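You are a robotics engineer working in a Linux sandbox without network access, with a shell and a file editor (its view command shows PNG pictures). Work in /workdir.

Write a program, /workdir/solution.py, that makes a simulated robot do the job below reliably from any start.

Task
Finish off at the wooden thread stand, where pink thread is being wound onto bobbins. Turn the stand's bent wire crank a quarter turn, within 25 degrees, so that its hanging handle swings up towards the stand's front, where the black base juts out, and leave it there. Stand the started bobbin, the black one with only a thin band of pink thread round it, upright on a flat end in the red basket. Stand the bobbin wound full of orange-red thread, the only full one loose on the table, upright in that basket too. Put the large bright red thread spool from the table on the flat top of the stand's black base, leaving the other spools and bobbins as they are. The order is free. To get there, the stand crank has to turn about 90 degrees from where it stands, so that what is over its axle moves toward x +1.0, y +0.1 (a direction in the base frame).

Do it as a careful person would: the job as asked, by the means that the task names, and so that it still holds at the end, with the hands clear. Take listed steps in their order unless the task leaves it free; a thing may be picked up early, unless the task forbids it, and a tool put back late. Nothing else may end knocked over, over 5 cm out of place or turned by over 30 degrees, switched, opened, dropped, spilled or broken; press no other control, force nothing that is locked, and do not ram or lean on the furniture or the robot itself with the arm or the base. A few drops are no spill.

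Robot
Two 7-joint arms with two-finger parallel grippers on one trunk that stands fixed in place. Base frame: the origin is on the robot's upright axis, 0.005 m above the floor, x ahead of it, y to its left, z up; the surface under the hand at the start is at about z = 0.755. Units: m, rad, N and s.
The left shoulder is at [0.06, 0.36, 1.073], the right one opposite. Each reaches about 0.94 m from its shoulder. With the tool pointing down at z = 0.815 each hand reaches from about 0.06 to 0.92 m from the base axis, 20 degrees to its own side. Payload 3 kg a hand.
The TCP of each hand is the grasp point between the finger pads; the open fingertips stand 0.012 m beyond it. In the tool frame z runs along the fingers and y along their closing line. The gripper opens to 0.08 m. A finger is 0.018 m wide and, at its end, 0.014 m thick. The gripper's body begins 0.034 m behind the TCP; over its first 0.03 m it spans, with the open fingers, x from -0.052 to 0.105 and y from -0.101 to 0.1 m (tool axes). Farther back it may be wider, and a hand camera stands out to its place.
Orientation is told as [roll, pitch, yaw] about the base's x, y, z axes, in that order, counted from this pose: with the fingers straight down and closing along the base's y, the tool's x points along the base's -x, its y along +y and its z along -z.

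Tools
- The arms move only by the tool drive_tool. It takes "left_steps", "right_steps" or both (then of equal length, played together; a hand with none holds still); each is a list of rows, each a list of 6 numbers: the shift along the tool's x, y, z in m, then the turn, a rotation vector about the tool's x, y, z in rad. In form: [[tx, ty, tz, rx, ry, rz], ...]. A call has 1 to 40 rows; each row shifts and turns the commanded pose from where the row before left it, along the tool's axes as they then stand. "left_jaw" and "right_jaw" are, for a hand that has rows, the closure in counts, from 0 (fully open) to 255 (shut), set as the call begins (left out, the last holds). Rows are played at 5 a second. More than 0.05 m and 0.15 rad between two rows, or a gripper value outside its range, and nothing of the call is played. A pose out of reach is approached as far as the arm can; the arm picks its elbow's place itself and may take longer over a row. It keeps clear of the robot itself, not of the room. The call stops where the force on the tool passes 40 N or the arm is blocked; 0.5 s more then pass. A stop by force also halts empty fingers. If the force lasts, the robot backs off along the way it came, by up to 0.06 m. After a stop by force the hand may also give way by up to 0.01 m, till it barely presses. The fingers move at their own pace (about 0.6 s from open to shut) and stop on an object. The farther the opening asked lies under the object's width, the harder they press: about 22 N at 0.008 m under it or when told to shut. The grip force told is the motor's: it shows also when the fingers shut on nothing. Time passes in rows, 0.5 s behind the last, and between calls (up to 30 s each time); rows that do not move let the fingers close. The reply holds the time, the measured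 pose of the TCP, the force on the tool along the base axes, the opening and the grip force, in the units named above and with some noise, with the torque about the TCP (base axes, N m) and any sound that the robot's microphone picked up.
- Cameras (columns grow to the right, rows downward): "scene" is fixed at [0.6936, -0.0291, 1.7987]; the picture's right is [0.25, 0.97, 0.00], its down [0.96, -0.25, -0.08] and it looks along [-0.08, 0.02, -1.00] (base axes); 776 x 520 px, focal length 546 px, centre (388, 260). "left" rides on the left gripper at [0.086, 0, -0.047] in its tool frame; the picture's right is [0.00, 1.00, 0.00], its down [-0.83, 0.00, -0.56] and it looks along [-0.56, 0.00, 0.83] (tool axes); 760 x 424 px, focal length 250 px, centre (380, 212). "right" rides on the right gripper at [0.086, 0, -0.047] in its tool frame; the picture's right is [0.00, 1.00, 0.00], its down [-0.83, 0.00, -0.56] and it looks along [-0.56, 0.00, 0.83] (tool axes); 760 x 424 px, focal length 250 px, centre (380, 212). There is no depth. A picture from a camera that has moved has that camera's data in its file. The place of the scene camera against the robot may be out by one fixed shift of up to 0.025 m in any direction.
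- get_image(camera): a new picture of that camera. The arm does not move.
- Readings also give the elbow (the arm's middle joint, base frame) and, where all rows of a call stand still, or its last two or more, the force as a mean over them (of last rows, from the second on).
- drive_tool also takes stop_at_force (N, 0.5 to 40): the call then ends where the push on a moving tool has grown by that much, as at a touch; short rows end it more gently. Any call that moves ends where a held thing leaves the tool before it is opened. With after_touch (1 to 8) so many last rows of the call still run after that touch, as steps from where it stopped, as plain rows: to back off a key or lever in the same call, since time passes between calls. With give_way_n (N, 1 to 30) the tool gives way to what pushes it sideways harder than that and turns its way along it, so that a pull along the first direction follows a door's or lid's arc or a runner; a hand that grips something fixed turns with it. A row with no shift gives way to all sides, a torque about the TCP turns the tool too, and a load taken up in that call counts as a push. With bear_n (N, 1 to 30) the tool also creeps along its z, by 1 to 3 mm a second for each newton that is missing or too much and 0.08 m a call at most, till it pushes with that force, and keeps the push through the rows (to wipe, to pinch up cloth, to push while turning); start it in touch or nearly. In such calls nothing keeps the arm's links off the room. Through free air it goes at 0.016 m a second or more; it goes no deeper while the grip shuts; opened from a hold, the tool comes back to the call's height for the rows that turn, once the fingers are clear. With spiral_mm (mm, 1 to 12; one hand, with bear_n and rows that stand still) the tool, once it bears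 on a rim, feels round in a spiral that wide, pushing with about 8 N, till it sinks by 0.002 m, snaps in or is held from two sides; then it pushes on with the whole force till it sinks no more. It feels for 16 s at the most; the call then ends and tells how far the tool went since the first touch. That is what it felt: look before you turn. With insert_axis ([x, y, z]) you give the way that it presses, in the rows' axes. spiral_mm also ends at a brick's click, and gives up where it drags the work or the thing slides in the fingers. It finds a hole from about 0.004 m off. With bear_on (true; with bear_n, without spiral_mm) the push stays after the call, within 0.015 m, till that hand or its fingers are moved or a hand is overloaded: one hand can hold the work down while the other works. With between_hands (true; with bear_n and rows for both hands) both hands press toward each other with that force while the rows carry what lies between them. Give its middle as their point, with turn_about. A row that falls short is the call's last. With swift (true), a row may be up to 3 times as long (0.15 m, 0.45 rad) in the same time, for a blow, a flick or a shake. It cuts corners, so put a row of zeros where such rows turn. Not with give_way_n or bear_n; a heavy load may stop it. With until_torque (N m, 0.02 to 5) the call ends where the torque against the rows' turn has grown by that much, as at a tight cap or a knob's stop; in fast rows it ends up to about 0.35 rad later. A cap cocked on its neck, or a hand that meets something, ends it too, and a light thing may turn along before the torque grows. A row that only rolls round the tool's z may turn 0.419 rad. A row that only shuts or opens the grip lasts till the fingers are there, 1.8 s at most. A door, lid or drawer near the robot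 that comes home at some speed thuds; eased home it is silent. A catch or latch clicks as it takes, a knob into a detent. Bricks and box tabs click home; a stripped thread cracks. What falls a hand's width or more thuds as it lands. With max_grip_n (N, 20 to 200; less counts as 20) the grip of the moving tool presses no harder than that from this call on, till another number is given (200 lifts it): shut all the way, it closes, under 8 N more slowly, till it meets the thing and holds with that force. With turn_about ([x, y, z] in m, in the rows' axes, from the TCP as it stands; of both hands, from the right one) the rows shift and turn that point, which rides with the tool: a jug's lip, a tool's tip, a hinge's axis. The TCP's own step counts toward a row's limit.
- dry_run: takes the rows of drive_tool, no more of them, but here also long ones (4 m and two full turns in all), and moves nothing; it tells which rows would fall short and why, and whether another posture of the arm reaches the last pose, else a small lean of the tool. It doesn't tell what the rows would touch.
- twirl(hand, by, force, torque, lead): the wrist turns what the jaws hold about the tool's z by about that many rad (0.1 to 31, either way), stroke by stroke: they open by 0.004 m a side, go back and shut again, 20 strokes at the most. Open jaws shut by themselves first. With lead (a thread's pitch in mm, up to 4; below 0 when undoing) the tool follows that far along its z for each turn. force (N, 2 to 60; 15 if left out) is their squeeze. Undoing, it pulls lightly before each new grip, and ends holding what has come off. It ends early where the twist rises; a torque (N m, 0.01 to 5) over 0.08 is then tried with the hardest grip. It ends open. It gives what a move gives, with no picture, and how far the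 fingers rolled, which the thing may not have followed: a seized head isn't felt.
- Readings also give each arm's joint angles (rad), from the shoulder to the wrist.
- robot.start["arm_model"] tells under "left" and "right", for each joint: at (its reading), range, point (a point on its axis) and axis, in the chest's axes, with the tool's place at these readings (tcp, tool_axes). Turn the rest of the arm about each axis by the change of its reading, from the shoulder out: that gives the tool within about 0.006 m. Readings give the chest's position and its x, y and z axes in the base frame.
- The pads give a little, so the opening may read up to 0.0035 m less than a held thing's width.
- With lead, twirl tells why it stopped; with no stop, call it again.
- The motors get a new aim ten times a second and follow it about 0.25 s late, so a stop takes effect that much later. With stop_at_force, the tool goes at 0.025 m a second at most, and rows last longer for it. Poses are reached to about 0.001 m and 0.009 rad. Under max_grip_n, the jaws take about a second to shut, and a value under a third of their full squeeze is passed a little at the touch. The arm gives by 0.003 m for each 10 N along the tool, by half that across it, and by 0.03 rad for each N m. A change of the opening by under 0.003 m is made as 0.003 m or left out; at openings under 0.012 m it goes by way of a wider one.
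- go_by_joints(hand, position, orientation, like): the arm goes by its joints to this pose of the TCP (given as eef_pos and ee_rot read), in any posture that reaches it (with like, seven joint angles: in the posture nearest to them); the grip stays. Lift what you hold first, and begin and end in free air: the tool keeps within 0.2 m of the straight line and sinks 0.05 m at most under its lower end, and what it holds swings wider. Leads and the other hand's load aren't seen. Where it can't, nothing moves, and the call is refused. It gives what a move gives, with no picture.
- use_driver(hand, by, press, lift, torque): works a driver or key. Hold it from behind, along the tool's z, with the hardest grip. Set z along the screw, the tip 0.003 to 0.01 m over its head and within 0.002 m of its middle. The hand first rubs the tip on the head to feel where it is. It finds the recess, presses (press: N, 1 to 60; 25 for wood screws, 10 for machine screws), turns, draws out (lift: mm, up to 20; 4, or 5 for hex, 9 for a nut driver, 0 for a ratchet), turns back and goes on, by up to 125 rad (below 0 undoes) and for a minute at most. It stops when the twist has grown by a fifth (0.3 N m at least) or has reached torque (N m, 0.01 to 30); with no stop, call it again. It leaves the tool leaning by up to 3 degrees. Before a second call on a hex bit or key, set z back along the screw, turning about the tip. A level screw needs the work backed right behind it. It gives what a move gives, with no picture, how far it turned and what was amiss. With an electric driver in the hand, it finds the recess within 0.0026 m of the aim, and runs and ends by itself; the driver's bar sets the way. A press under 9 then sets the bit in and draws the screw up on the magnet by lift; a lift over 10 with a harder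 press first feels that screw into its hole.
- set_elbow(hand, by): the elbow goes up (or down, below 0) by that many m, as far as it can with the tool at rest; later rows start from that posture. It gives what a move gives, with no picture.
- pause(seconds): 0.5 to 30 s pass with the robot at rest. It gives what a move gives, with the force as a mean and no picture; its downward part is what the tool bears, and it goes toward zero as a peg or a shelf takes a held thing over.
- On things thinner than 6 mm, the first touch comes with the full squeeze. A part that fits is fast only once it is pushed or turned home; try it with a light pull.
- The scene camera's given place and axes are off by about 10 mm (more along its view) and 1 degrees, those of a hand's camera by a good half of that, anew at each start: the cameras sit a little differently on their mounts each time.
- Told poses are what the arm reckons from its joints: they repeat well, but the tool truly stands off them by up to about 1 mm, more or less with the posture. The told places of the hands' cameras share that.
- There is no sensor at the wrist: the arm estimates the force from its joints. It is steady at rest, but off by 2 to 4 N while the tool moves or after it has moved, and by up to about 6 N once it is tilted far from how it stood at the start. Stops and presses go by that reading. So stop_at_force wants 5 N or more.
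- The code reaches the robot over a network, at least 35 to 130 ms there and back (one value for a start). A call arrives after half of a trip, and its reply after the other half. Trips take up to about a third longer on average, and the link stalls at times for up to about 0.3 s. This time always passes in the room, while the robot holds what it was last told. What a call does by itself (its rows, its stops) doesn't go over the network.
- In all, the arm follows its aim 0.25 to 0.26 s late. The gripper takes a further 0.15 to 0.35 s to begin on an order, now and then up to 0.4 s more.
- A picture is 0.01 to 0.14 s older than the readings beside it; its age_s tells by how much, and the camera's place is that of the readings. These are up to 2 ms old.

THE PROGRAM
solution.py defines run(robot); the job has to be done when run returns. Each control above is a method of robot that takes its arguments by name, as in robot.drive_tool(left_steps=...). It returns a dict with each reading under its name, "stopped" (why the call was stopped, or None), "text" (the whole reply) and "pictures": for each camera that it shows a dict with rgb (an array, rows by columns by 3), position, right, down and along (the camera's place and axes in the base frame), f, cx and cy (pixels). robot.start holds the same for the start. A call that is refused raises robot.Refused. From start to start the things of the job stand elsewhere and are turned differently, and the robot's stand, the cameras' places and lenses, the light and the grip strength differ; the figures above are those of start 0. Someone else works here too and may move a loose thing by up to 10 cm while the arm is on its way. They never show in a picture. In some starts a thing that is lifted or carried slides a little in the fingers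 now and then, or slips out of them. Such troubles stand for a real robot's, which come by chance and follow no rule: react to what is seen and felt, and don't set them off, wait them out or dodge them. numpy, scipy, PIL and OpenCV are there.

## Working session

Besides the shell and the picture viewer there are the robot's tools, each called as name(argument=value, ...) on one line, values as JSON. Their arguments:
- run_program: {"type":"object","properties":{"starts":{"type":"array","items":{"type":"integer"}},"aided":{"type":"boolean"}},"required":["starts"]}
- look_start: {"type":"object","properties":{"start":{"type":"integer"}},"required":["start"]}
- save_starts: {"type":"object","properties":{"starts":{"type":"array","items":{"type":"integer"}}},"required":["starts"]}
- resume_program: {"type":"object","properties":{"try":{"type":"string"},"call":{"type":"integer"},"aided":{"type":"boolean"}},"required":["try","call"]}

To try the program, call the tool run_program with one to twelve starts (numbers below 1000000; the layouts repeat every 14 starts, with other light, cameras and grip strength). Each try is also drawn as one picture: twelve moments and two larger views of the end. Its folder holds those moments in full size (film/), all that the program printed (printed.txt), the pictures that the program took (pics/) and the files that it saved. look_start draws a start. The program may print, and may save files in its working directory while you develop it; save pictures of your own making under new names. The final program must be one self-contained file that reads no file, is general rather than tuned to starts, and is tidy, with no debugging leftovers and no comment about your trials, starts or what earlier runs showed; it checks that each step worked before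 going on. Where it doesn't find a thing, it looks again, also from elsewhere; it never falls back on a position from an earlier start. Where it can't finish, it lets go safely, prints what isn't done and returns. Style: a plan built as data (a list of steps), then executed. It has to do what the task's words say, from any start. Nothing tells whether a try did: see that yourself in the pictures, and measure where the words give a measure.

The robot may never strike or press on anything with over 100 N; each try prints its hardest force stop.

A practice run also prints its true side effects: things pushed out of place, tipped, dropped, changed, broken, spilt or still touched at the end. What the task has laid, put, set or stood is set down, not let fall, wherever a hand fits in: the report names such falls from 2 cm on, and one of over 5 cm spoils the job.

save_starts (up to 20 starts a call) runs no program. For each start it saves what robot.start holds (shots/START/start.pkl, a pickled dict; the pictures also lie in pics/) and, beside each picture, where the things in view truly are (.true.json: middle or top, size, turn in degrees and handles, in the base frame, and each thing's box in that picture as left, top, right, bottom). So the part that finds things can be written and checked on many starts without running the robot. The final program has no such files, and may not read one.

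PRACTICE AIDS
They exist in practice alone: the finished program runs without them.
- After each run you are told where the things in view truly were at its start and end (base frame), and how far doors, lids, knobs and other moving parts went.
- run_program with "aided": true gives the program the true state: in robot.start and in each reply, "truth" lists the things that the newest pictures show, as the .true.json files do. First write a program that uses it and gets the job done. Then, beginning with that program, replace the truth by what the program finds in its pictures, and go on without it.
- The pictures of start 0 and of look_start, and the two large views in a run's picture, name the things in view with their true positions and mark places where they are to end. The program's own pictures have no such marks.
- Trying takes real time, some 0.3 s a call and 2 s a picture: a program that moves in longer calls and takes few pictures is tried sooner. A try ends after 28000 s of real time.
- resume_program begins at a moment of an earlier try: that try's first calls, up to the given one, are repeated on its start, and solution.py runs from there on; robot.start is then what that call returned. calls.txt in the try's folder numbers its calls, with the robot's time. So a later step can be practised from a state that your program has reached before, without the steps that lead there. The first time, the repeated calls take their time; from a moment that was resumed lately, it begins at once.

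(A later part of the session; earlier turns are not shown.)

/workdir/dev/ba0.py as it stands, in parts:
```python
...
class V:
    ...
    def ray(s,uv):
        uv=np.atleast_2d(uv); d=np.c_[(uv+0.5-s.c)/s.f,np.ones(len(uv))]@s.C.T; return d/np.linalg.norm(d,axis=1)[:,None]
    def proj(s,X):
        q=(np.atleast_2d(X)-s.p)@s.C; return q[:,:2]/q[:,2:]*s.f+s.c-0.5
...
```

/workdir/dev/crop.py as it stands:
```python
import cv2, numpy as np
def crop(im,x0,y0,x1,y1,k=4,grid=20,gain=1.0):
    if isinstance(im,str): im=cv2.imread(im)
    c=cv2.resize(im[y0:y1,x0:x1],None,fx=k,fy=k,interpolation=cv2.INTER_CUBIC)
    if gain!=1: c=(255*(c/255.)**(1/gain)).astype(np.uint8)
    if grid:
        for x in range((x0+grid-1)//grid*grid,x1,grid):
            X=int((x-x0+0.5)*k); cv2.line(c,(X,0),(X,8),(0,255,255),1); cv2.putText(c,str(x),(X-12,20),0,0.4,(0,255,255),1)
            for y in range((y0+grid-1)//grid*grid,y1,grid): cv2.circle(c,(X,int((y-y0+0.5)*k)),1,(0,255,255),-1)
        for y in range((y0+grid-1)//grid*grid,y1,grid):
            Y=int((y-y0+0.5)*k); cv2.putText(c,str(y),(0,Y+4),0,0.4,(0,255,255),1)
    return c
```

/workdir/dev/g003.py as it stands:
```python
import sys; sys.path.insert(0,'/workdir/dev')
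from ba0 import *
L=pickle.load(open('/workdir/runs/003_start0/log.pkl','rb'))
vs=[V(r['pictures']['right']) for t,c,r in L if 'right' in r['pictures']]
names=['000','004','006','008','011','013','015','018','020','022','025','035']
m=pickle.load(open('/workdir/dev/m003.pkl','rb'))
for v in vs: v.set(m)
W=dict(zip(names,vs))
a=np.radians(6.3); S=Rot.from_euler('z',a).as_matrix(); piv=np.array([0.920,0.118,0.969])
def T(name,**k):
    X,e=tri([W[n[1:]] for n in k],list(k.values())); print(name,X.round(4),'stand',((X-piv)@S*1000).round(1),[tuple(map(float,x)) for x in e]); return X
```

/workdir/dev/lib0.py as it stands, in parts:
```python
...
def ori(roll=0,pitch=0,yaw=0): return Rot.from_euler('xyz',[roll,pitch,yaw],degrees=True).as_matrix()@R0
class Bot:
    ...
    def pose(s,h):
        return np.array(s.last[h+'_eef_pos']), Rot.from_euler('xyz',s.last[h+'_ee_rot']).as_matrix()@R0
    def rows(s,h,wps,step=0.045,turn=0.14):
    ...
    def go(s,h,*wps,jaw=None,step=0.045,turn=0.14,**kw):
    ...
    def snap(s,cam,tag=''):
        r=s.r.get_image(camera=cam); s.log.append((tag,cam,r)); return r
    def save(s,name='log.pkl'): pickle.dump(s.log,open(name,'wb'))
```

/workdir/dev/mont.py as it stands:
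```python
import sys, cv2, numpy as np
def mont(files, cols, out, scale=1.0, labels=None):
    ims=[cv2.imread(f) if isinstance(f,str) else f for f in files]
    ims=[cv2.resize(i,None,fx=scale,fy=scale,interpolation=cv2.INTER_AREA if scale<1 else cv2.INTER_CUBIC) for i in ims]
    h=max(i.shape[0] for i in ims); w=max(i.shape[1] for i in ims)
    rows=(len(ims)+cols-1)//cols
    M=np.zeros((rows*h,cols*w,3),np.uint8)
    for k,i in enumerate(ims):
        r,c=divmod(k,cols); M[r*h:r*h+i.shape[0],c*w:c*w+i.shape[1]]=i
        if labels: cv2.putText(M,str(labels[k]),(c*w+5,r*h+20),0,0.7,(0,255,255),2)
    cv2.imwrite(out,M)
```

View /workdir/dev/m1.png

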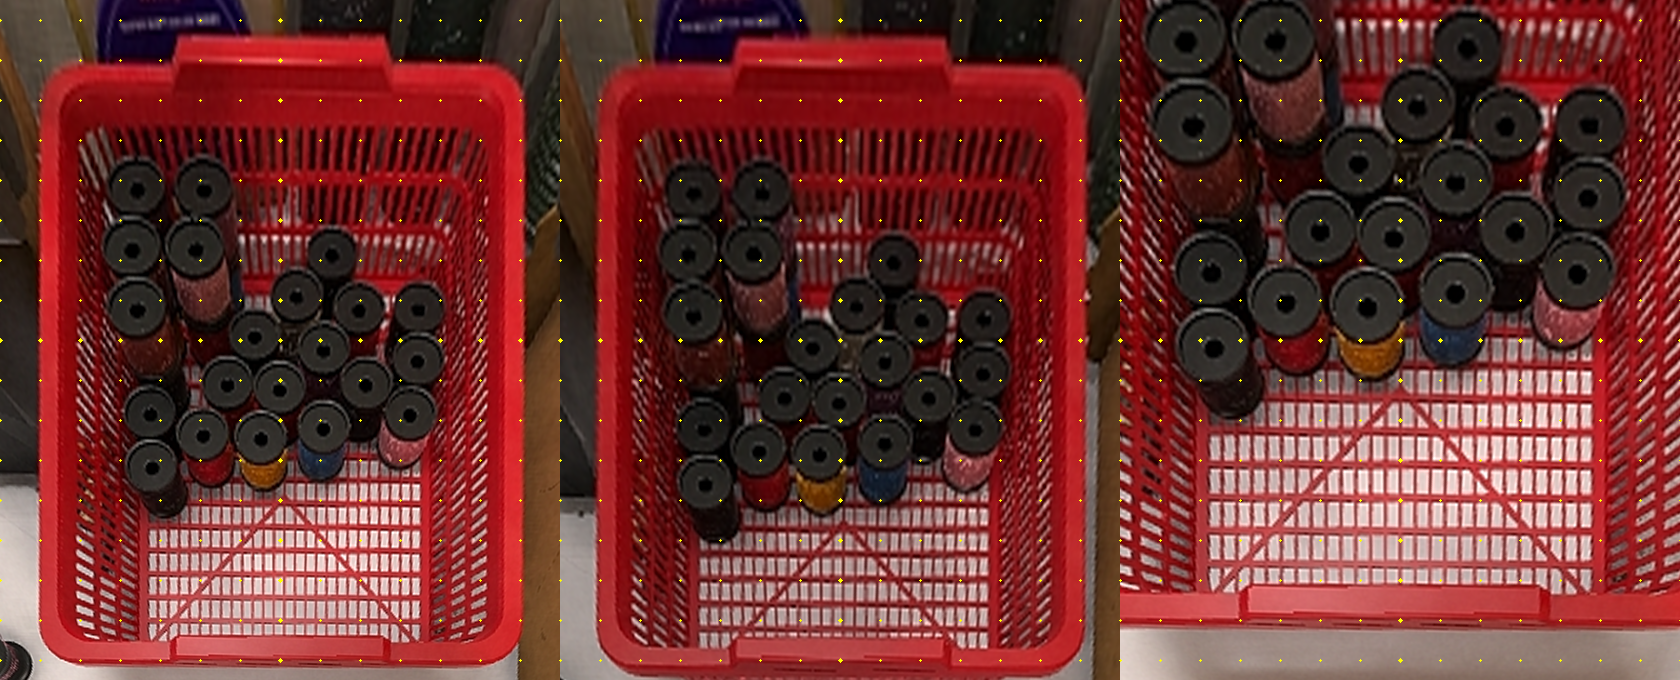

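View /workdir/dev/m2.png

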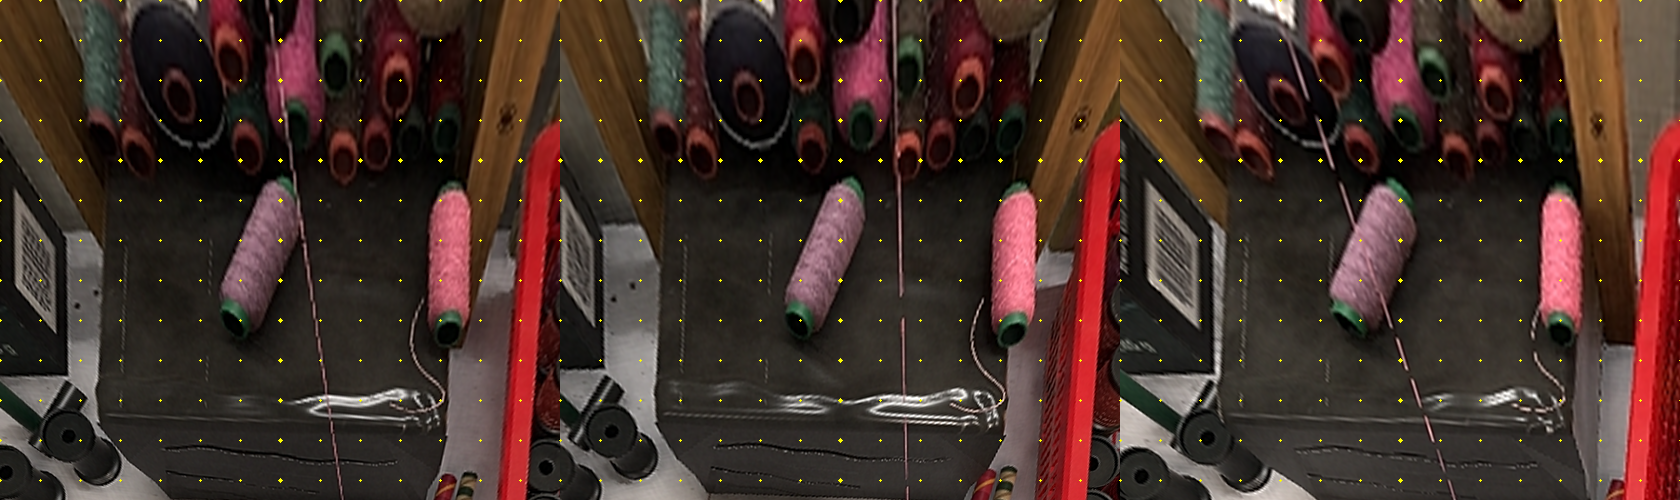

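```bash
cd /workdir; python3 - <<'E'
import sys; sys.path.insert(0,'/workdir/dev')
from g003 import *
from crop import crop
from mont import mont
lv=[V(r['pictures']['left']) for t,c,r in L if t=='hand']
def hit(v,uv,y):
    d=v.ray(np.array(uv,float))[0]; return v.p+d*(y-v.p[1])/d[1]
o=np.array([290,190])-0.5
ref=hit(lv[0],o+np.array([346,112])/4,-0.149+0.047)
for n,p,dy in [('tipL',(320,113),.047),('tipR',(372,113),.047),('bodyL',(289,262),.1),('bodyR',(406,262),.1),('bodybot',(346,251),.095),('cam low',(110,282),0),('cam out',(65,338),0.013),('cam in',(158,315),0.013),('cam top',(117,371),0.013),('box bot in',(427,265),.018),('box bot out',(487,265),.018),('box top out',(490,365),.018),('bracket',(277,395),0),('flangeL',(240,440),0),('flangeR',(468,440),0)]:
    X=hit(lv[0],o+np.array(p)/4,-0.149+dy); print(n,'tool x',round((ref[0]-X[0])*1000,1),'back',round((X[2]-ref[2])*1000-12,1))
ref=hit(lv[1],o+np.array([1023-680,121])/4,-0.15+0.009)
for n,p,dy in [('pad in',(922,121),.009),('pad top',(922,164),.009),('fing out',(885,122),.009),('knee',(885,165),.009),('root out',(855,215),.009),('body bot',(800,241),.02),('body end',(761,275),.01),('body endR',(1289,275),.01),('body botR',(1250,238),.02),('body top',(790,440),.02),('boxL',(979,275),.052),('boxR',(1070,275),.052)]:
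    X=hit(lv[1],o+(np.array(p)-[680,0])/4,-0.15+dy); print(n,'tool y',round((ref[0]-X[0])*1000,1),'back',round((X[2]-ref[2])*1000-12,1))
d='/workdir/runs/003_start0/pics/'
mont([crop(d+'022_right.png',200,150,400,340),crop(d+'025_right.png',330,215,530,405)],2,'/workdir/dev/m1.png')
# rim fit
def outline(a,b,r,n=30):
    P=[];N=[]
    for s in(1,-1):
        t=np.linspace(-1,1,n)
        P+=[np.c_[t*(a-r),0*t+s*b]];N+=[np.tile([0,s],(n,1))]
        t=np.r_[np.linspace(-1,-.7,5),np.linspace(.7,1,5)]
        P+=[np.c_[0*t+s*a,t*(b-r)]];N+=[np.tile([s,0],(10,1))]
    return np.vstack(P),np.vstack(N)
def world(q,P): return np.c_[P@Rot.from_euler('z',q[2]).as_matrix()[:2,:2].T+q[:2],np.full(len(P),q[5])]
from scipy.ndimage import map_coordinates
q=np.array([0.806,-0.138,0.035,0.156,0.126,0.835])
for it in range(4):
    obs=[]
    P,N=outline(q[3],q[4],0.03)
    for n in ['000','004','006','008','011','013','015','018','022','025']:
        v=W[n]; f=v.rgb.astype(float); red=(f[...,0]-f[...,1:].max(2))/(f[...,0]+10)
        u=v.proj(world(q,P)); nn=v.proj(world(q,P+N*.001))-u; 
        Nw=N@Rot.from_euler('z',q[2]).as_matrix()[:2,:2].T
        far=((world(q,P)[:,:2]-v.p[:2])*Nw).sum(1)>0
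        tg=v.proj(world(q,P+N[:,::-1]*.001))-u; tg/=np.linalg.norm(tg,axis=1)[:,None]; n2=tg[:,::-1]*[1,-1]; n2*=np.sign((n2*nn).sum(1))[:,None]
        s=np.arange(-6,6.1,.25)
        for i in range(len(P)):
            if not far[i] or not(8<u[i,0]<752 and 8<u[i,1]<416): continue
            pr=map_coordinates(red,(u[i]+s[:,None]*n2[i]).T[::-1],order=1); g=pr[:-4]-pr[4:]; k=g.argmax()
            if g[k]>.1: obs.append((v,i,u[i]+s[k+2]*n2[i],n2[i]))
    def res(q):
        X=world(q,outline(q[3],q[4],.03)[0]); return np.array([(v.proj(X[i])[0]-u)@n for v,i,u,n in obs])
    r=least_squares(res,q,loss='cauchy',f_scale=.5,x_scale=.01); q=r.x; print(q.round(4),len(obs),np.median(abs(r.fun)))
E
```

```text
tipL tool x 8.9 back -11.6
tipR tool x -8.9 back -11.7
bodyL tool x 15.3 back 34.9
bodyR tool x -18.0 back 34.8
bodybot tool x -0.8 back 32.1
cam low tool x 90.6 back 49.8
cam out tool x 103.4 back 69.0
cam in tool x 69.4 back 60.6
cam top tool x 84.0 back 80.8
box bot in tool x -29.4 back 41.7
box bot out tool x -51.4 back 41.7
box top out tool x -52.1 back 77.4
bracket tool x 26.3 back 91.8
flangeL tool x 40.0 back 108.3
flangeR tool x -45.8 back 108.1
pad in tool y 38.5 back -11.9
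pad top tool y 38.2 back 4.5
fing out tool y 52.6 back -11.4
knee tool y 52.2 back 4.9
root out tool y 63.2 back 23.8
body bot tool y 81.1 back 33.0
body end tool y 97.7 back 46.1
body endR tool y -99.9 back 45.4
body botR tool y -83.4 back 31.3
body top tool y 82.7 back 103.6
boxL tool y 13.7 back 42.4
boxR tool y -16.6 back 42.2
[ 1.0927 -0.1276  0.0428 -0.1259  0.129   0.832 ] 528 0.42408637537269817
[ 13.5347   0.3255   0.0365 -12.5798   0.1274   0.8342] 209 0.5211161089347772
[ 8.9581  0.1317  0.0331 -7.9989  0.1273  0.8339] 105 0.1768778182594036
[ 1.4871 -0.1155  0.0343 -0.5236  0.1276  0.8338] 105 0.22277566011790143
```

View /workdir/dev/m1.png

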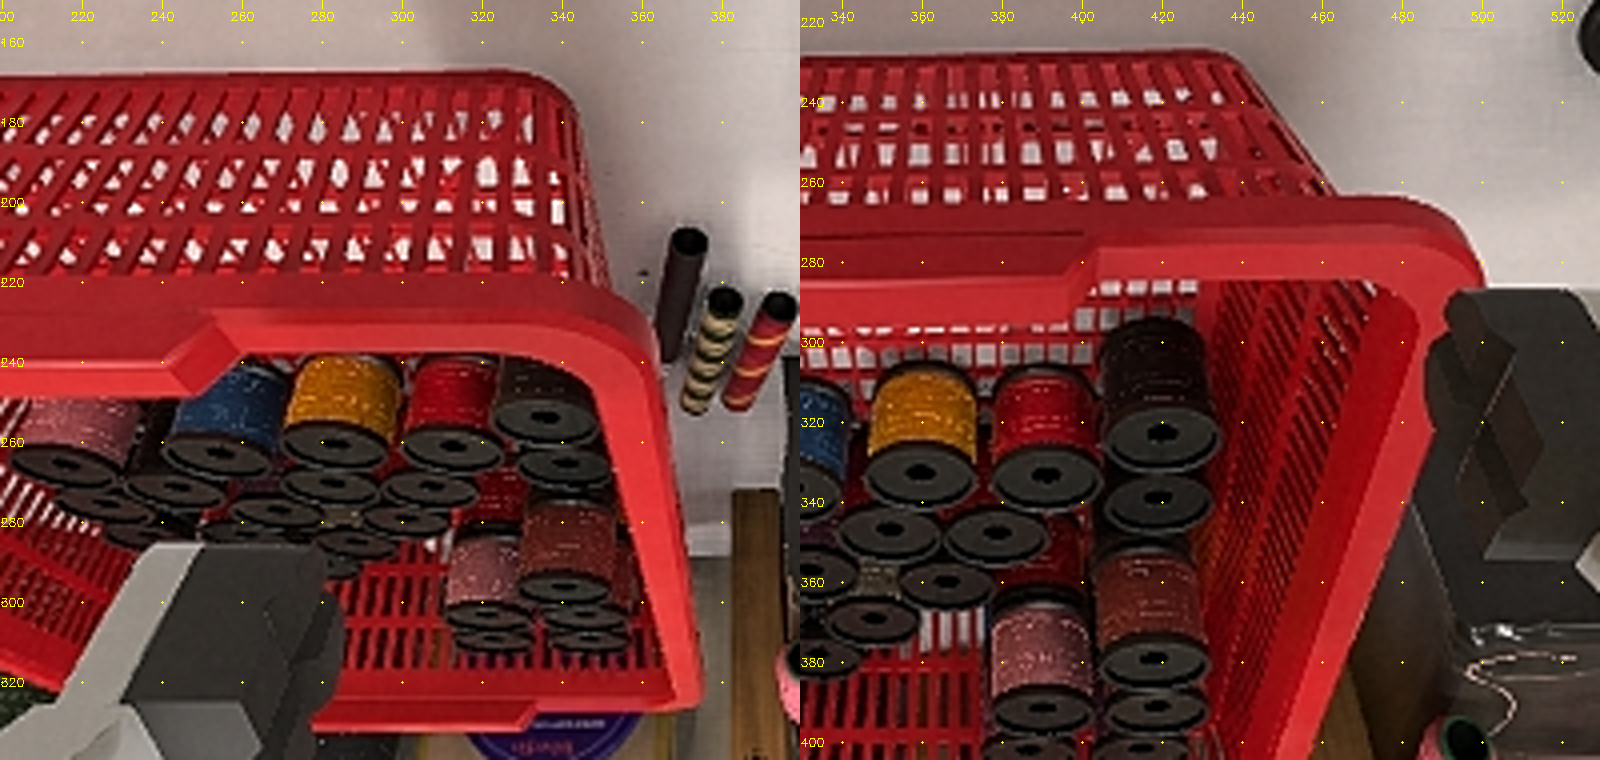

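```bash
cd /workdir; cat dev/lib0.py > solution.py; cat >> solution.py <<'E'
def Rz(a): return Rot.from_euler('z',a,degrees=True).as_matrix()
def jaw(w): return int(round(np.clip((0.08-w)/0.08*255,0,255)))
def run(robot):
    b=Bot(robot)
    def find(name,near=None,cam='scene'):
        r=b.snap(cam,name); c=[t for t in r['truth'] if t['name']==name and 'centre' in t]
        if near is not None: c.sort(key=lambda t:np.linalg.norm(np.array(t['centre'])-near))
        print('  see',name,[(t['centre'],t.get('tilt'),t.get('now')) for t in c[:1]]); return c[0] if c else None
    T={}
    for t in robot.start['truth']: T.setdefault(t['name'],t)
    ck=T['stand crank']; piv=np.array(ck['pivot']); yaw=np.degrees(np.arctan2(ck['axis'][0],-ck['axis'][1])); S=Rz(yaw)
    z0=piv[2]-0.214
    b.go('left',([0.45,0.38,1.1],ori()))
    def cp(phi,r=0.058): return piv+S@np.array([-r*np.sin(np.radians(phi)),-0.193,-r*np.cos(np.radians(phi))])
    def co(psi): return ori(0,-psi,yaw)
    p0=cp(12.4); R=co(57)
    b.go('right',([0.62,-0.2,1.05],ori()),(p0-R[:,2]*0.09,R),jaw=jaw(0.024))
    d=robot.dry_run(right_steps=b.rows('right',[(p0,R),(p0+[0.05,0,0],R)],1,1)); print(d)
    b.snap('right','pre')
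    b.go('right',(p0,R),step=0.015,stop_at_force=10); b.snap('right','at')
    b.last=robot.drive_tool(right_steps=[[0]*6],right_jaw=255,max_grip_n=20); print(b.last['text'])
    for k in range(3):
        b.go('right',*[(cp(12.4+a),co(57-a*30/90)) for a in np.arange(30*k+5,30*k+31,5)])
        find('stand crank',cam='right')
    p,R=b.pose('right')
    b.last=robot.drive_tool(right_steps=[[0]*6],right_jaw=jaw(0.024)); print(b.last['right_width'])
    b.go('right',(p-R[:,2]*0.06,R),step=0.015); find('stand crank',cam='right')
    b.go('right',([0.6,-0.15,1.05],ori()))
    bk=T['red basket']; bc=np.array(bk['top']); by=bk['yaw']+90; s=bk['size'][0]/0.2
    for name,spot,th in [('started bobbin',(-0.045,0.0),35),('wound bobbin',(-0.085,0.0),0)]:
        t=T[name]; c=np.array(t['centre']); R=ori(0,10,0)
        b.go('right',(c+[0,0,0.2],R),jaw=0); t=find(name,c,'right'); c=np.array(t['centre'])
        b.go('right',(c+[0,0,0.06],R),jaw=jaw(0.06)); t=find(name,c,'right'); c=np.array(t['centre'])
        g=np.array([c[0],c[1],t['foot_top_z'][1]-0.005])
        b.go('right',(g,R),step=0.02); find(name,c,'right')
        b.last=robot.drive_tool(right_steps=[[0]*6],right_jaw=255); print(b.last['right_width'],b.last['right_grip_force'],b.last['time'])
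        b.go('right',(g+[0,0,0.12],R),step=0.03); find(name,c,'right')
        q=bc+Rz(by)@np.array([spot[0]*s,spot[1]*s,0]); q[2]=g[2]+0.004; Q=ori(0,10,by+th)
        b.go('right',(q+[0,0,0.116],Q),step=0.03); find(name,q,'right')
        b.go('right',(q+[0,0,0.012],Q),step=0.02); find(name,q,'right')
        r=b.go('right',(q+[0,0,-0.004],Q),step=0.0015,stop_at_force=6); print(r['text']); find(name,q,'right')
        b.last=robot.drive_tool(right_steps=[[0]*6],right_jaw=jaw(t['size'][0]+0.01)); print(b.last['right_width'])
        b.go('right',(q+[0,0,0.12],Q),step=0.02); find(name,q,'right'); find('red basket',None,'right')
    b.go('right',([0.45,-0.3,1.1],ori()))
    name='large thread spool'; t=T[name]; c=np.array(t['centre']); R=ori(0,-20,t['yaw']+90)
    b.go('left',(c+[0,0,0.2],R),jaw=0); t=find(name,c,'left'); c=np.array(t['centre']); R=ori(0,-20,t['yaw']+90)
    b.go('left',(c+[0,0,0.06],R)); t=find(name,c,'left'); c=np.array(t['centre']); g=c+[0,0,0.002]
    b.go('left',(g,R),step=0.02); find(name,c,'left')
    b.last=robot.drive_tool(left_steps=[[0]*6],left_jaw=255,max_grip_n=20); w=b.last['left_width']; print(w,b.last['left_grip_force'])
    b.go('left',(g+[0,0,0.13],R),step=0.03); find(name,c,'left')
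    q=piv+S@np.array([-0.092,-0.035,0]); q[2]=g[2]+0.078; Q=ori(0,-20,yaw)
    b.go('left',(q+S@[-0.08,0,0.052],Q),step=0.03); find(name,q,'left')
    b.go('left',(q+[0,0,0.04],Q),(q+[0,0,0.012],Q),step=0.02); find(name,q,'left')
    r=b.go('left',(q+[0,0,-0.004],Q),step=0.0015,stop_at_force=6); find(name,q,'left')
    b.last=robot.drive_tool(left_steps=[[0]*6],left_jaw=jaw(w+0.009)); print(b.last['left_width'])
    b.go('left',(q-Q[:,2]*0.06,Q),step=0.015); find(name,q,'left')
    b.go('left',([0.5,0.25,1.1],ori())); robot.pause(seconds=5); find(name,q,'left'); find('stand crank')
    b.save()
E
```

```text
(no output)
```

run_program(starts=[0], aided=true)

```text
start 0: the program ran to its end; ended at 89 s after 78 calls; force stops 0; side effects: none; picture: runs/004_start0/film.png
truly, at the start (base frame, m): stand crank middle [0.925, 0.047, 0.955], turned to 0.0 degrees (shut 0.0, open 360.0); started bobbin middle [0.658, 0.054, 0.77], turned -121.0 degrees; red basket top [0.806, -0.138, 0.758], turned -88.0 degrees; wound bobbin middle [0.53, -0.102, 0.77], turned 166.0 degrees; large thread spool middle [0.498, 0.171, 0.774], turned -84.0 degrees; thread stand base top [0.842, 0.111, 0.833], turned -84.0 degrees; empty bobbin middle [0.702, 0.252, 0.77], turned -23.0 degrees; empty bobbin middle [0.657, 0.29, 0.77], turned -45.0 degrees; right lid clip middle [0.621, 0.428, 0.849], turned to 0.0 degrees (shut 0.0, open 95.0); empty bobbin middle [0.691, 0.285, 0.77], turned -45.0 degrees; empty bobbin middle [0.676, 0.319, 0.77], turned -70.0 degrees; supply spool middle [0.921, 0.115, 0.969], turned to 0.0 degrees (shut 0.0, open 360.0); empty bobbin middle [0.734, 0.282, 0.77], turned -79.0 degrees; empty bobbin middle [0.713, 0.317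, 0.77], turned -24.0 degrees; empty bobbin middle [0.664, 0.352, 0.77], turned -33.0 degrees; small thread spool middle [0.861, 0.119, 0.842], turned -107.0 degrees
truly, at the end (base frame, m): stand crank middle [0.915, 0.045, 0.972], turned to -87.0 degrees (shut 0.0, open 360.0); started bobbin middle [0.666, 0.051, 0.77], turned -68.0 degrees; red basket top [0.806, -0.138, 0.758], turned -88.0 degrees; wound bobbin middle [0.721, -0.142, 0.774], turned 168.0 degrees; large thread spool middle [0.832, 0.073, 0.852], turned -84.0 degrees; thread stand base top [0.842, 0.111, 0.833], turned -83.0 degrees; right lid clip middle [0.621, 0.428, 0.849], turned to 0.0 degrees (shut 0.0, open 95.0); front lid clip middle [0.519, 0.483, 0.849], turned to 0.0 degrees (shut 0.0, open 95.0); clip lid middle [0.613, 0.494, 0.858], turned -84.0 degrees; empty bobbin middle [0.657, 0.29, 0.77], turned -45.0 degrees; empty bobbin middle [0.676, 0.319, 0.77], turned -70.0 degrees; empty bobbin middle [0.664, 0.352, 0.77], turned -33.0 degrees; empty bobbin middle [0.691, 0.285, 0.77], turned -45.0 degrees; filament tape roll middle [0.669, -0.436, 0.814], turned 125.0 degrees; empty bobbin middle [0.702, 0.252, 0.77], turned -23.0 degrees; empty bobbin middle [0.699, 0.348, 0.77], turned -59.0 degrees
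truly, parts that move: stand crank turns from 0 (shut) to 360 (open) degrees: 0 at the start, -87.4 to 0 on the way, -87 at the end; right lid clip turns from 0 (shut) to 95 (open) degrees: 0 at the start, 0 to 0 on the way, 0 at the end; supply spool turns from 0 (shut) to 360 (open) degrees: 0 at the start, 0 to 0 on the way, 0 at the end; front lid clip turns from 0 (shut) to 95 (open) degrees: 0 at the start, 0 to 0 on the way, 0 at the end; left lid clip turns from 0 (shut) to 95 (open) degrees: 0 at the start, 0 to 0 on the way, 0 at the end; back lid clip turns from 0 (shut) to 95 (open) degrees: 0 at the start, 0 to 0 on the way, 0 at the end
4, -4.363]
chest position: [-0.0, 0.0001, 1.0727]
chest axes: [[1.0, 0.0, 0.0], [0.0, 1.0, 0.0], [0.0, 0.0, 1.0]]
stopped in row 12 (right hand): the force on the tool changed by as much as was asked; the commanded pose now lies on the row's line, as far along as the tool got
  see wound bobbin [([0.722, -0.141, 0.774], 0, None)]
0.0437
right t 60.2 at [ 0.7215 -0.1412  0.9032] err [ 0.4 -0.2 -0.8] [0.28 0.04 0.13] F [-1.2, -1.1, -0.5] w 0.0437 None []
  see wound bobbin [([0.721, -0.142, 0.774], 0, None)]
  see red basket [([0.806, -0.138, 0.799], 0, None)]
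right t 62.7 at [ 0.4507 -0.3001  1.1007] err [ 0.7 -0.1  0.7] [ 0.11  0.11 -0.29] F [-2.0, 1.0, -0.2] w 0.0437 None []
left t 64.5 at [0.4972 0.1709 0.9746] err [-0.8 -0.1  0.6] [0.36 0.16 0.04] F [0.1, -0.2, -2.0] w 0.0799 None []
  see large thread spool [([0.498, 0.171, 0.774], 90, None)]
left t 66.7 at [0.4982 0.1703 0.8339] err [ 0.2 -0.7 -0.1] [-0.26 -0.14 -0.08] F [0.4, 1.0, -2.4] w 0.0799 None []
  see large thread spool [([0.498, 0.171, 0.774], 90, None)]
left t 67.9 at [0.4983 0.1704 0.7763] err [ 0.3 -0.6  0.3] [-0.36 -0.15 -0.18] F [0.2, 0.3, -2.4] w 0.0799 None []
  see large thread spool [([0.498, 0.171, 0.774], 90, None)]
0.0389 21.8
left t 70.8 at [0.4975 0.1721 0.9069] err [-0.5  1.1  0.9] [0.24 0.32 0.29] F [0.7, -0.1, -2.2] w 0.0385 None []
  see large thread spool [([0.497, 0.172, 0.906], 90, None)]
left t 73.5 at [0.7527 0.0627 0.9072] err [-0.2 -1.5  1.2] [-0.05 -0.52 -0.08] F [-0.3, -1.5, -1.4] w 0.0385 None []
  see large thread spool [([0.752, 0.063, 0.905], 90, None)]
left t 75.5 at [0.8326 0.0725 0.866 ] err [ 0.2 -0.6  0. ] [ 0.15  0.14 -0.09] F [1.4, 0.8, -1.1] w 0.0385 None []
  see large thread spool [([0.832, 0.073, 0.864], 90, None)]
left t 78.5 at [0.8327 0.0725 0.8539] err [ 0.3 -0.6  3.9] [ 0.12 -0.1   0.  ] F [1.2, 0.0, -0.9] w 0.0385 stopped in row 11 (left hand): the force on the tool changed by as much as was asked; the commanded pose now lies on the row's line, as far along as the tool got []
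  see large thread spool [([0.832, 0.073, 0.852], 90, None)]
0.0485
left t 81.0 at [0.8119 0.0717 0.9099] err [-0.1  0.9 -0.5] [-0.26  0.38 -0.12] F [0.9, 0.2, -2.2] w 0.0485 None []
  see large thread spool [([0.832, 0.073, 0.852], 90, None)]
left t 83.7 at [0.499  0.2491 1.0994] err [-1.  -0.9 -0.6] [ 0.23 -0.4   0.06] F [1.2, 0.6, -0.3] w 0.0485 None []
  see large thread spool [([0.832, 0.073, 0.852], 90, None)]
  see stand crank [([0.915, 0.045, 0.972], None, -87.0)]
```

```bash
cd /workdir; grep -v -E '^(left_|right_|chest|time|right joints|left joints)' runs/004_start0/printed.txt | cut -c1-900 | head -58; ls runs/004_start0/pics/*.png | xargs -n1 basename | tr '\n' ' '
```

```text
left t 2.5 at [0.4513 0.3799 1.0998] err [ 1.3 -0.1 -0.2] [ 0.   -0.11  0.11] F [1.5, 0.0, -1.0] w 0.0799 None []
right t 6.2 at [ 0.853  -0.0834  0.9624] err [-0.9  0.1  1. ] [-0.09 -0.02 -0.07] F [1.2, 1.8, 1.6] w 0.0241 None []
{'stopped': None, 'text': 'right hand would fall short: row 2 (row 2: the arm is stretched; short by 0.034 m and 0.0 rad; no clear posture reaches the last pose from here)', 'right hand would fall short': 'row 2 (row 2: the arm is stretched; short by 0.034 m and 0.0 rad; no clear posture reaches the last pose from here)', 'truth': [{'name': 'stand crank', 'centre': [0.925, 0.047, 0.955], 'handles': [[0.921, -0.061, 0.888]], 'moves': 'turns', 'axis': [0.11, -0.99, 0.0], 'pivot': [0.92, 0.118, 0.969], 'now': 0.0, 'shut_open': [0.0, 360.0]}, {'name': 'started bobbin', 'centre': [0.658, 0.054, 0.77], 'size': [0.034, 0.034, 0.03], 'yaw': -121.0, 'tilt': 0, 'foot_top_z': [0.755, 0.785]}, {'name': 'red basket', 'top': [0.806, -0.138, 0.758], 'size': [0.2, 0.26], 'yaw': -88.0}, {'name': 'wound bobbin', 'centre': [0.53, -0.102, 0.77], 'size': [0.034, 0.034, 0.03], 'yaw':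 166.0, 'tilt': 0, 'foot_t
right t 11.3 at [ 0.9285 -0.075   0.9115] err [-0.4  0.2 -0.9] [-0.09 -0.02 -0.07] F [0.6, 1.8, -1.4] w 0.0241 None []
right t 14.3 at [ 0.902  -0.0783  0.9259] err [-0.4 -0.2 -0.3] [0.31 0.45 0.22] F [-0.4, 1.3, -6.2] w 0.0052 None []
  see stand crank [([0.918, 0.045, 0.958], None, -29.3)]
right t 16.1 at [ 0.8858 -0.08    0.9528] err [-0.6 -0.1  1.3] [ 0.03 -0.3  -0.04] F [2.3, 0.5, -2.3] w 0.0052 None []
  see stand crank [([0.914, 0.045, 0.965], None, -59.0)]
right t 17.9 at [ 0.8852 -0.0801  0.9813] err [ 0.2 -0.  -0.2] [-0.26 -0.02  0.12] F [-1.6, -1.4, -2.7] w 0.0052 None []
  see stand crank [([0.915, 0.045, 0.972], None, -86.9)]
0.0244
right t 21.3 at [ 0.859  -0.0828  1.0316] err [ 0.9  0.1 -3.2] [0.25 0.03 0.02] F [1.6, 1.9, 0.0] w 0.0244 None []
  see stand crank [([0.915, 0.045, 0.972], None, -87.0)]
right t 23.3 at [ 0.5991 -0.1503  1.0505] err [-0.9 -0.3  0.5] [ 0.29 -0.52  0.  ] F [-0.4, -1.0, 0.5] w 0.0244 None []
right t 25.8 at [0.6585 0.0526 0.9692] err [ 0.5 -1.4 -0.8] [-0.17  0.31  0.03] F [-0.8, 0.1, -0.2] w 0.0799 None []
  see started bobbin [([0.67, 0.057, 0.77], 0, None)]
right t 27.9 at [0.6692 0.058  0.8303] err [-0.8  1.   0.3] [0.11 0.03 0.09] F [-0.6, -0.8, -0.9] w 0.0599 None []
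  see started bobbin [([0.67, 0.057, 0.77], 0, None)]
right t 29.1 at [0.6731 0.0594 0.7973] err [ 3.1  2.4 17.3] [-3.3  -1.66 -0.67] F [-4.8, 0.6, 29.2] w 0.0599 None []
  see started bobbin [([0.67, 0.057, 0.77], 0, None)]
0.0 16.8 30.8
right t 32.1 at [0.6688 0.0496 0.8818] err [ -1.2  -7.4 -18.2] [2.41 1.82 0.34] F [-1.7, -0.1, -0.8] w 0.0 None []
  see started bobbin [([0.666, 0.051, 0.77], 0, None)]
right t 34.3 at [ 0.7623 -0.139   0.8995] err [ 1.3  0.6 -0.5] [0.46 0.24 0.21] F [-1.1, 0.4, -1.6] w 0.0 None []
  see started bobbin [([0.666, 0.051, 0.77], 0, None)]
right t 36.1 at [ 0.7618 -0.1397  0.796 ] err [ 0.8 -0.1  0. ] [ 0.12 -0.16  0.07] F [0.2, -0.1, 0.8] w 0.0 None []
  see started bobbin [([0.666, 0.051, 0.77], 0, None)]
right t 38.9 at [ 0.7606 -0.1402  0.7805] err [-0.4 -0.6  0.5] [-0.28 -0.1  -0.45] F [0.0, -1.5, 1.0] w 0.0 None []
  see started bobbin [([0.666, 0.051, 0.77], 0, None)]
0.0437
right t 42.1 at [ 0.7604 -0.1392  0.9037] err [-0.6  0.4 -0.3] [-0.12  0.16  0.07] F [-0.5, -0.4, -1.1] w 0.0437 None []
  see started bobbin [([0.666, 0.051, 0.77], 0, None)]
  see red basket [([0.806, -0.138, 0.799], 0, None)]
right t 44.0 at [ 0.5299 -0.103   0.969 ] err [-0.1 -1.  -1. ] [ 0.17 -0.2  -0.14] F [-1.8, -0.4, 0.2] w 0.0799 None []
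  see wound bobbin [([0.53, -0.102, 0.77], 0, None)]
right t 45.6 at [ 0.5296 -0.102   0.8305] err [-0.4  0.   0.5] [-0.17  0.08  0.43] F [-1.2, -0.5, 0.1] w 0.0599 None []
  see wound bobbin [([0.53, -0.102, 0.77], 0, None)]
right t 46.8 at [ 0.53   -0.1019  0.7805] err [0.  0.1 0.5] [-0.23  0.03 -0.07] F [-0.6, -0.2, 0.0] w 0.0599 None []
  see wound bobbin [([0.53, -0.102, 0.77], 0, None)]
0.0326 21.8 48.6
right t 50.1 at [ 0.5298 -0.1022  0.8995] err [-0.2 -0.2 -0.5] [ 0.39  0.14 -0.07] F [-1.9, 0.8, 1.6] w 0.0326 None []
  see wound bobbin [([0.53, -0.102, 0.889], 1, None)]
right t 52.2 at [ 0.7208 -0.1405  0.9007] err [-0.3  0.5  0.7] [-0.16 -0.38  0.15] F [0.0, 0.9, -0.6] w 0.0326 None []
  see wound bobbin [([0.803, -0.124, 0.774], 0, None)]
right t 54.0 at [ 0.7209 -0.1413  0.7968] err [-0.2 -0.3  0.8] [-0.17 -0.09 -0.31] F [-1.2, -1.3, 1.9] w 0.0326 None []
  see wound bobbin [([0.721, -0.141, 0.786], 0, None)]
right t 57.2 at [ 0.7224 -0.1411  0.7844] err [ 1.3 -0.1  4.4] [-0.23  0.08  0.1 ] F [-1.1, 0.5, -0.2] w 0.0326 stopped in row 12 (right hand): the force on the tool changed by as much as was asked; the commanded pose now lies on the row's line, as far along as the tool got []
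stopped in row 12 (right hand): the force on the tool changed by as much as was asked; the commanded pose now lies on the row's line, as far along as the tool got
  see wound bobbin [([0.722, -0.141, 0.774], 0, None)]
0.0437
right t 60.2 at [ 0.7215 -0.1412  0.9032] err [ 0.4 -0.2 -0.8] [0.28 0.04 0.13] F [-1.2, -1.1, -0.5] w 0.0437 None []
  see wound bobbin [([0.721, -0.142, 0.774], 0, None)]
  see red basket [([0.806, -0.138, 0.799], 0, None)]
right t 62.7 at [ 0.4507 -0.3001  1.1007] err [ 0.7 -0.1  0.7] [ 0.11  0.11 -0.29] F [-2.0, 1.0, -0.2] w 0.0437 None []
left t 64.5 at [0.4972 0.1709 0.9746] err [-0.8 -0.1  0.6] [0.36 0.16 0.04] F [0.1, -0.2, -2.0] w 0.0799 None []
  see large thread spool [([0.498, 0.171, 0.774], 90, None)]
left t 66.7 at [0.4982 0.1703 0.8339] err [ 0.2 -0.7 -0.1] [-0.26 -0.14 -0.08] F [0.4, 1.0, -2.4] w 0.0799 None []
  see large thread spool [([0.498, 0.171, 0.774], 90, None)]
000_left.png 000_right.png 000_scene.png 005_right.png 008_right.png 011_right.png 013_right.png 016_right.png 019_right.png 023_right.png 025_right.png 028_right.png 031_right.png 034_right.png 036_right.png 038_right.png 042_right.png 043_right.png 045_right.png 048_right.png 050_right.png 053_right.png 056_right.png 058_right.png 060_right.png 064_right.png 065_right.png 069_left.png 071_left.png 073_left.png 077_left.png 079_left.png 081_left.png 084_left.png 087_left.png 092_left.png 093_scene.png 
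```

```bash
cd /workdir; python3 - <<'E'
import sys,glob; sys.path.insert(0,'dev')
from mont import mont
d='runs/004_start0/pics/'
n=['005_right','008_right','016_right','019_right','025_right','028_right','048_right','056_right','060_right','064_right','071_left','081_left']
mont([d+x+'.png' for x in n],3,'dev/m1.png',0.8,n)
E
```

```text
(no output)
```

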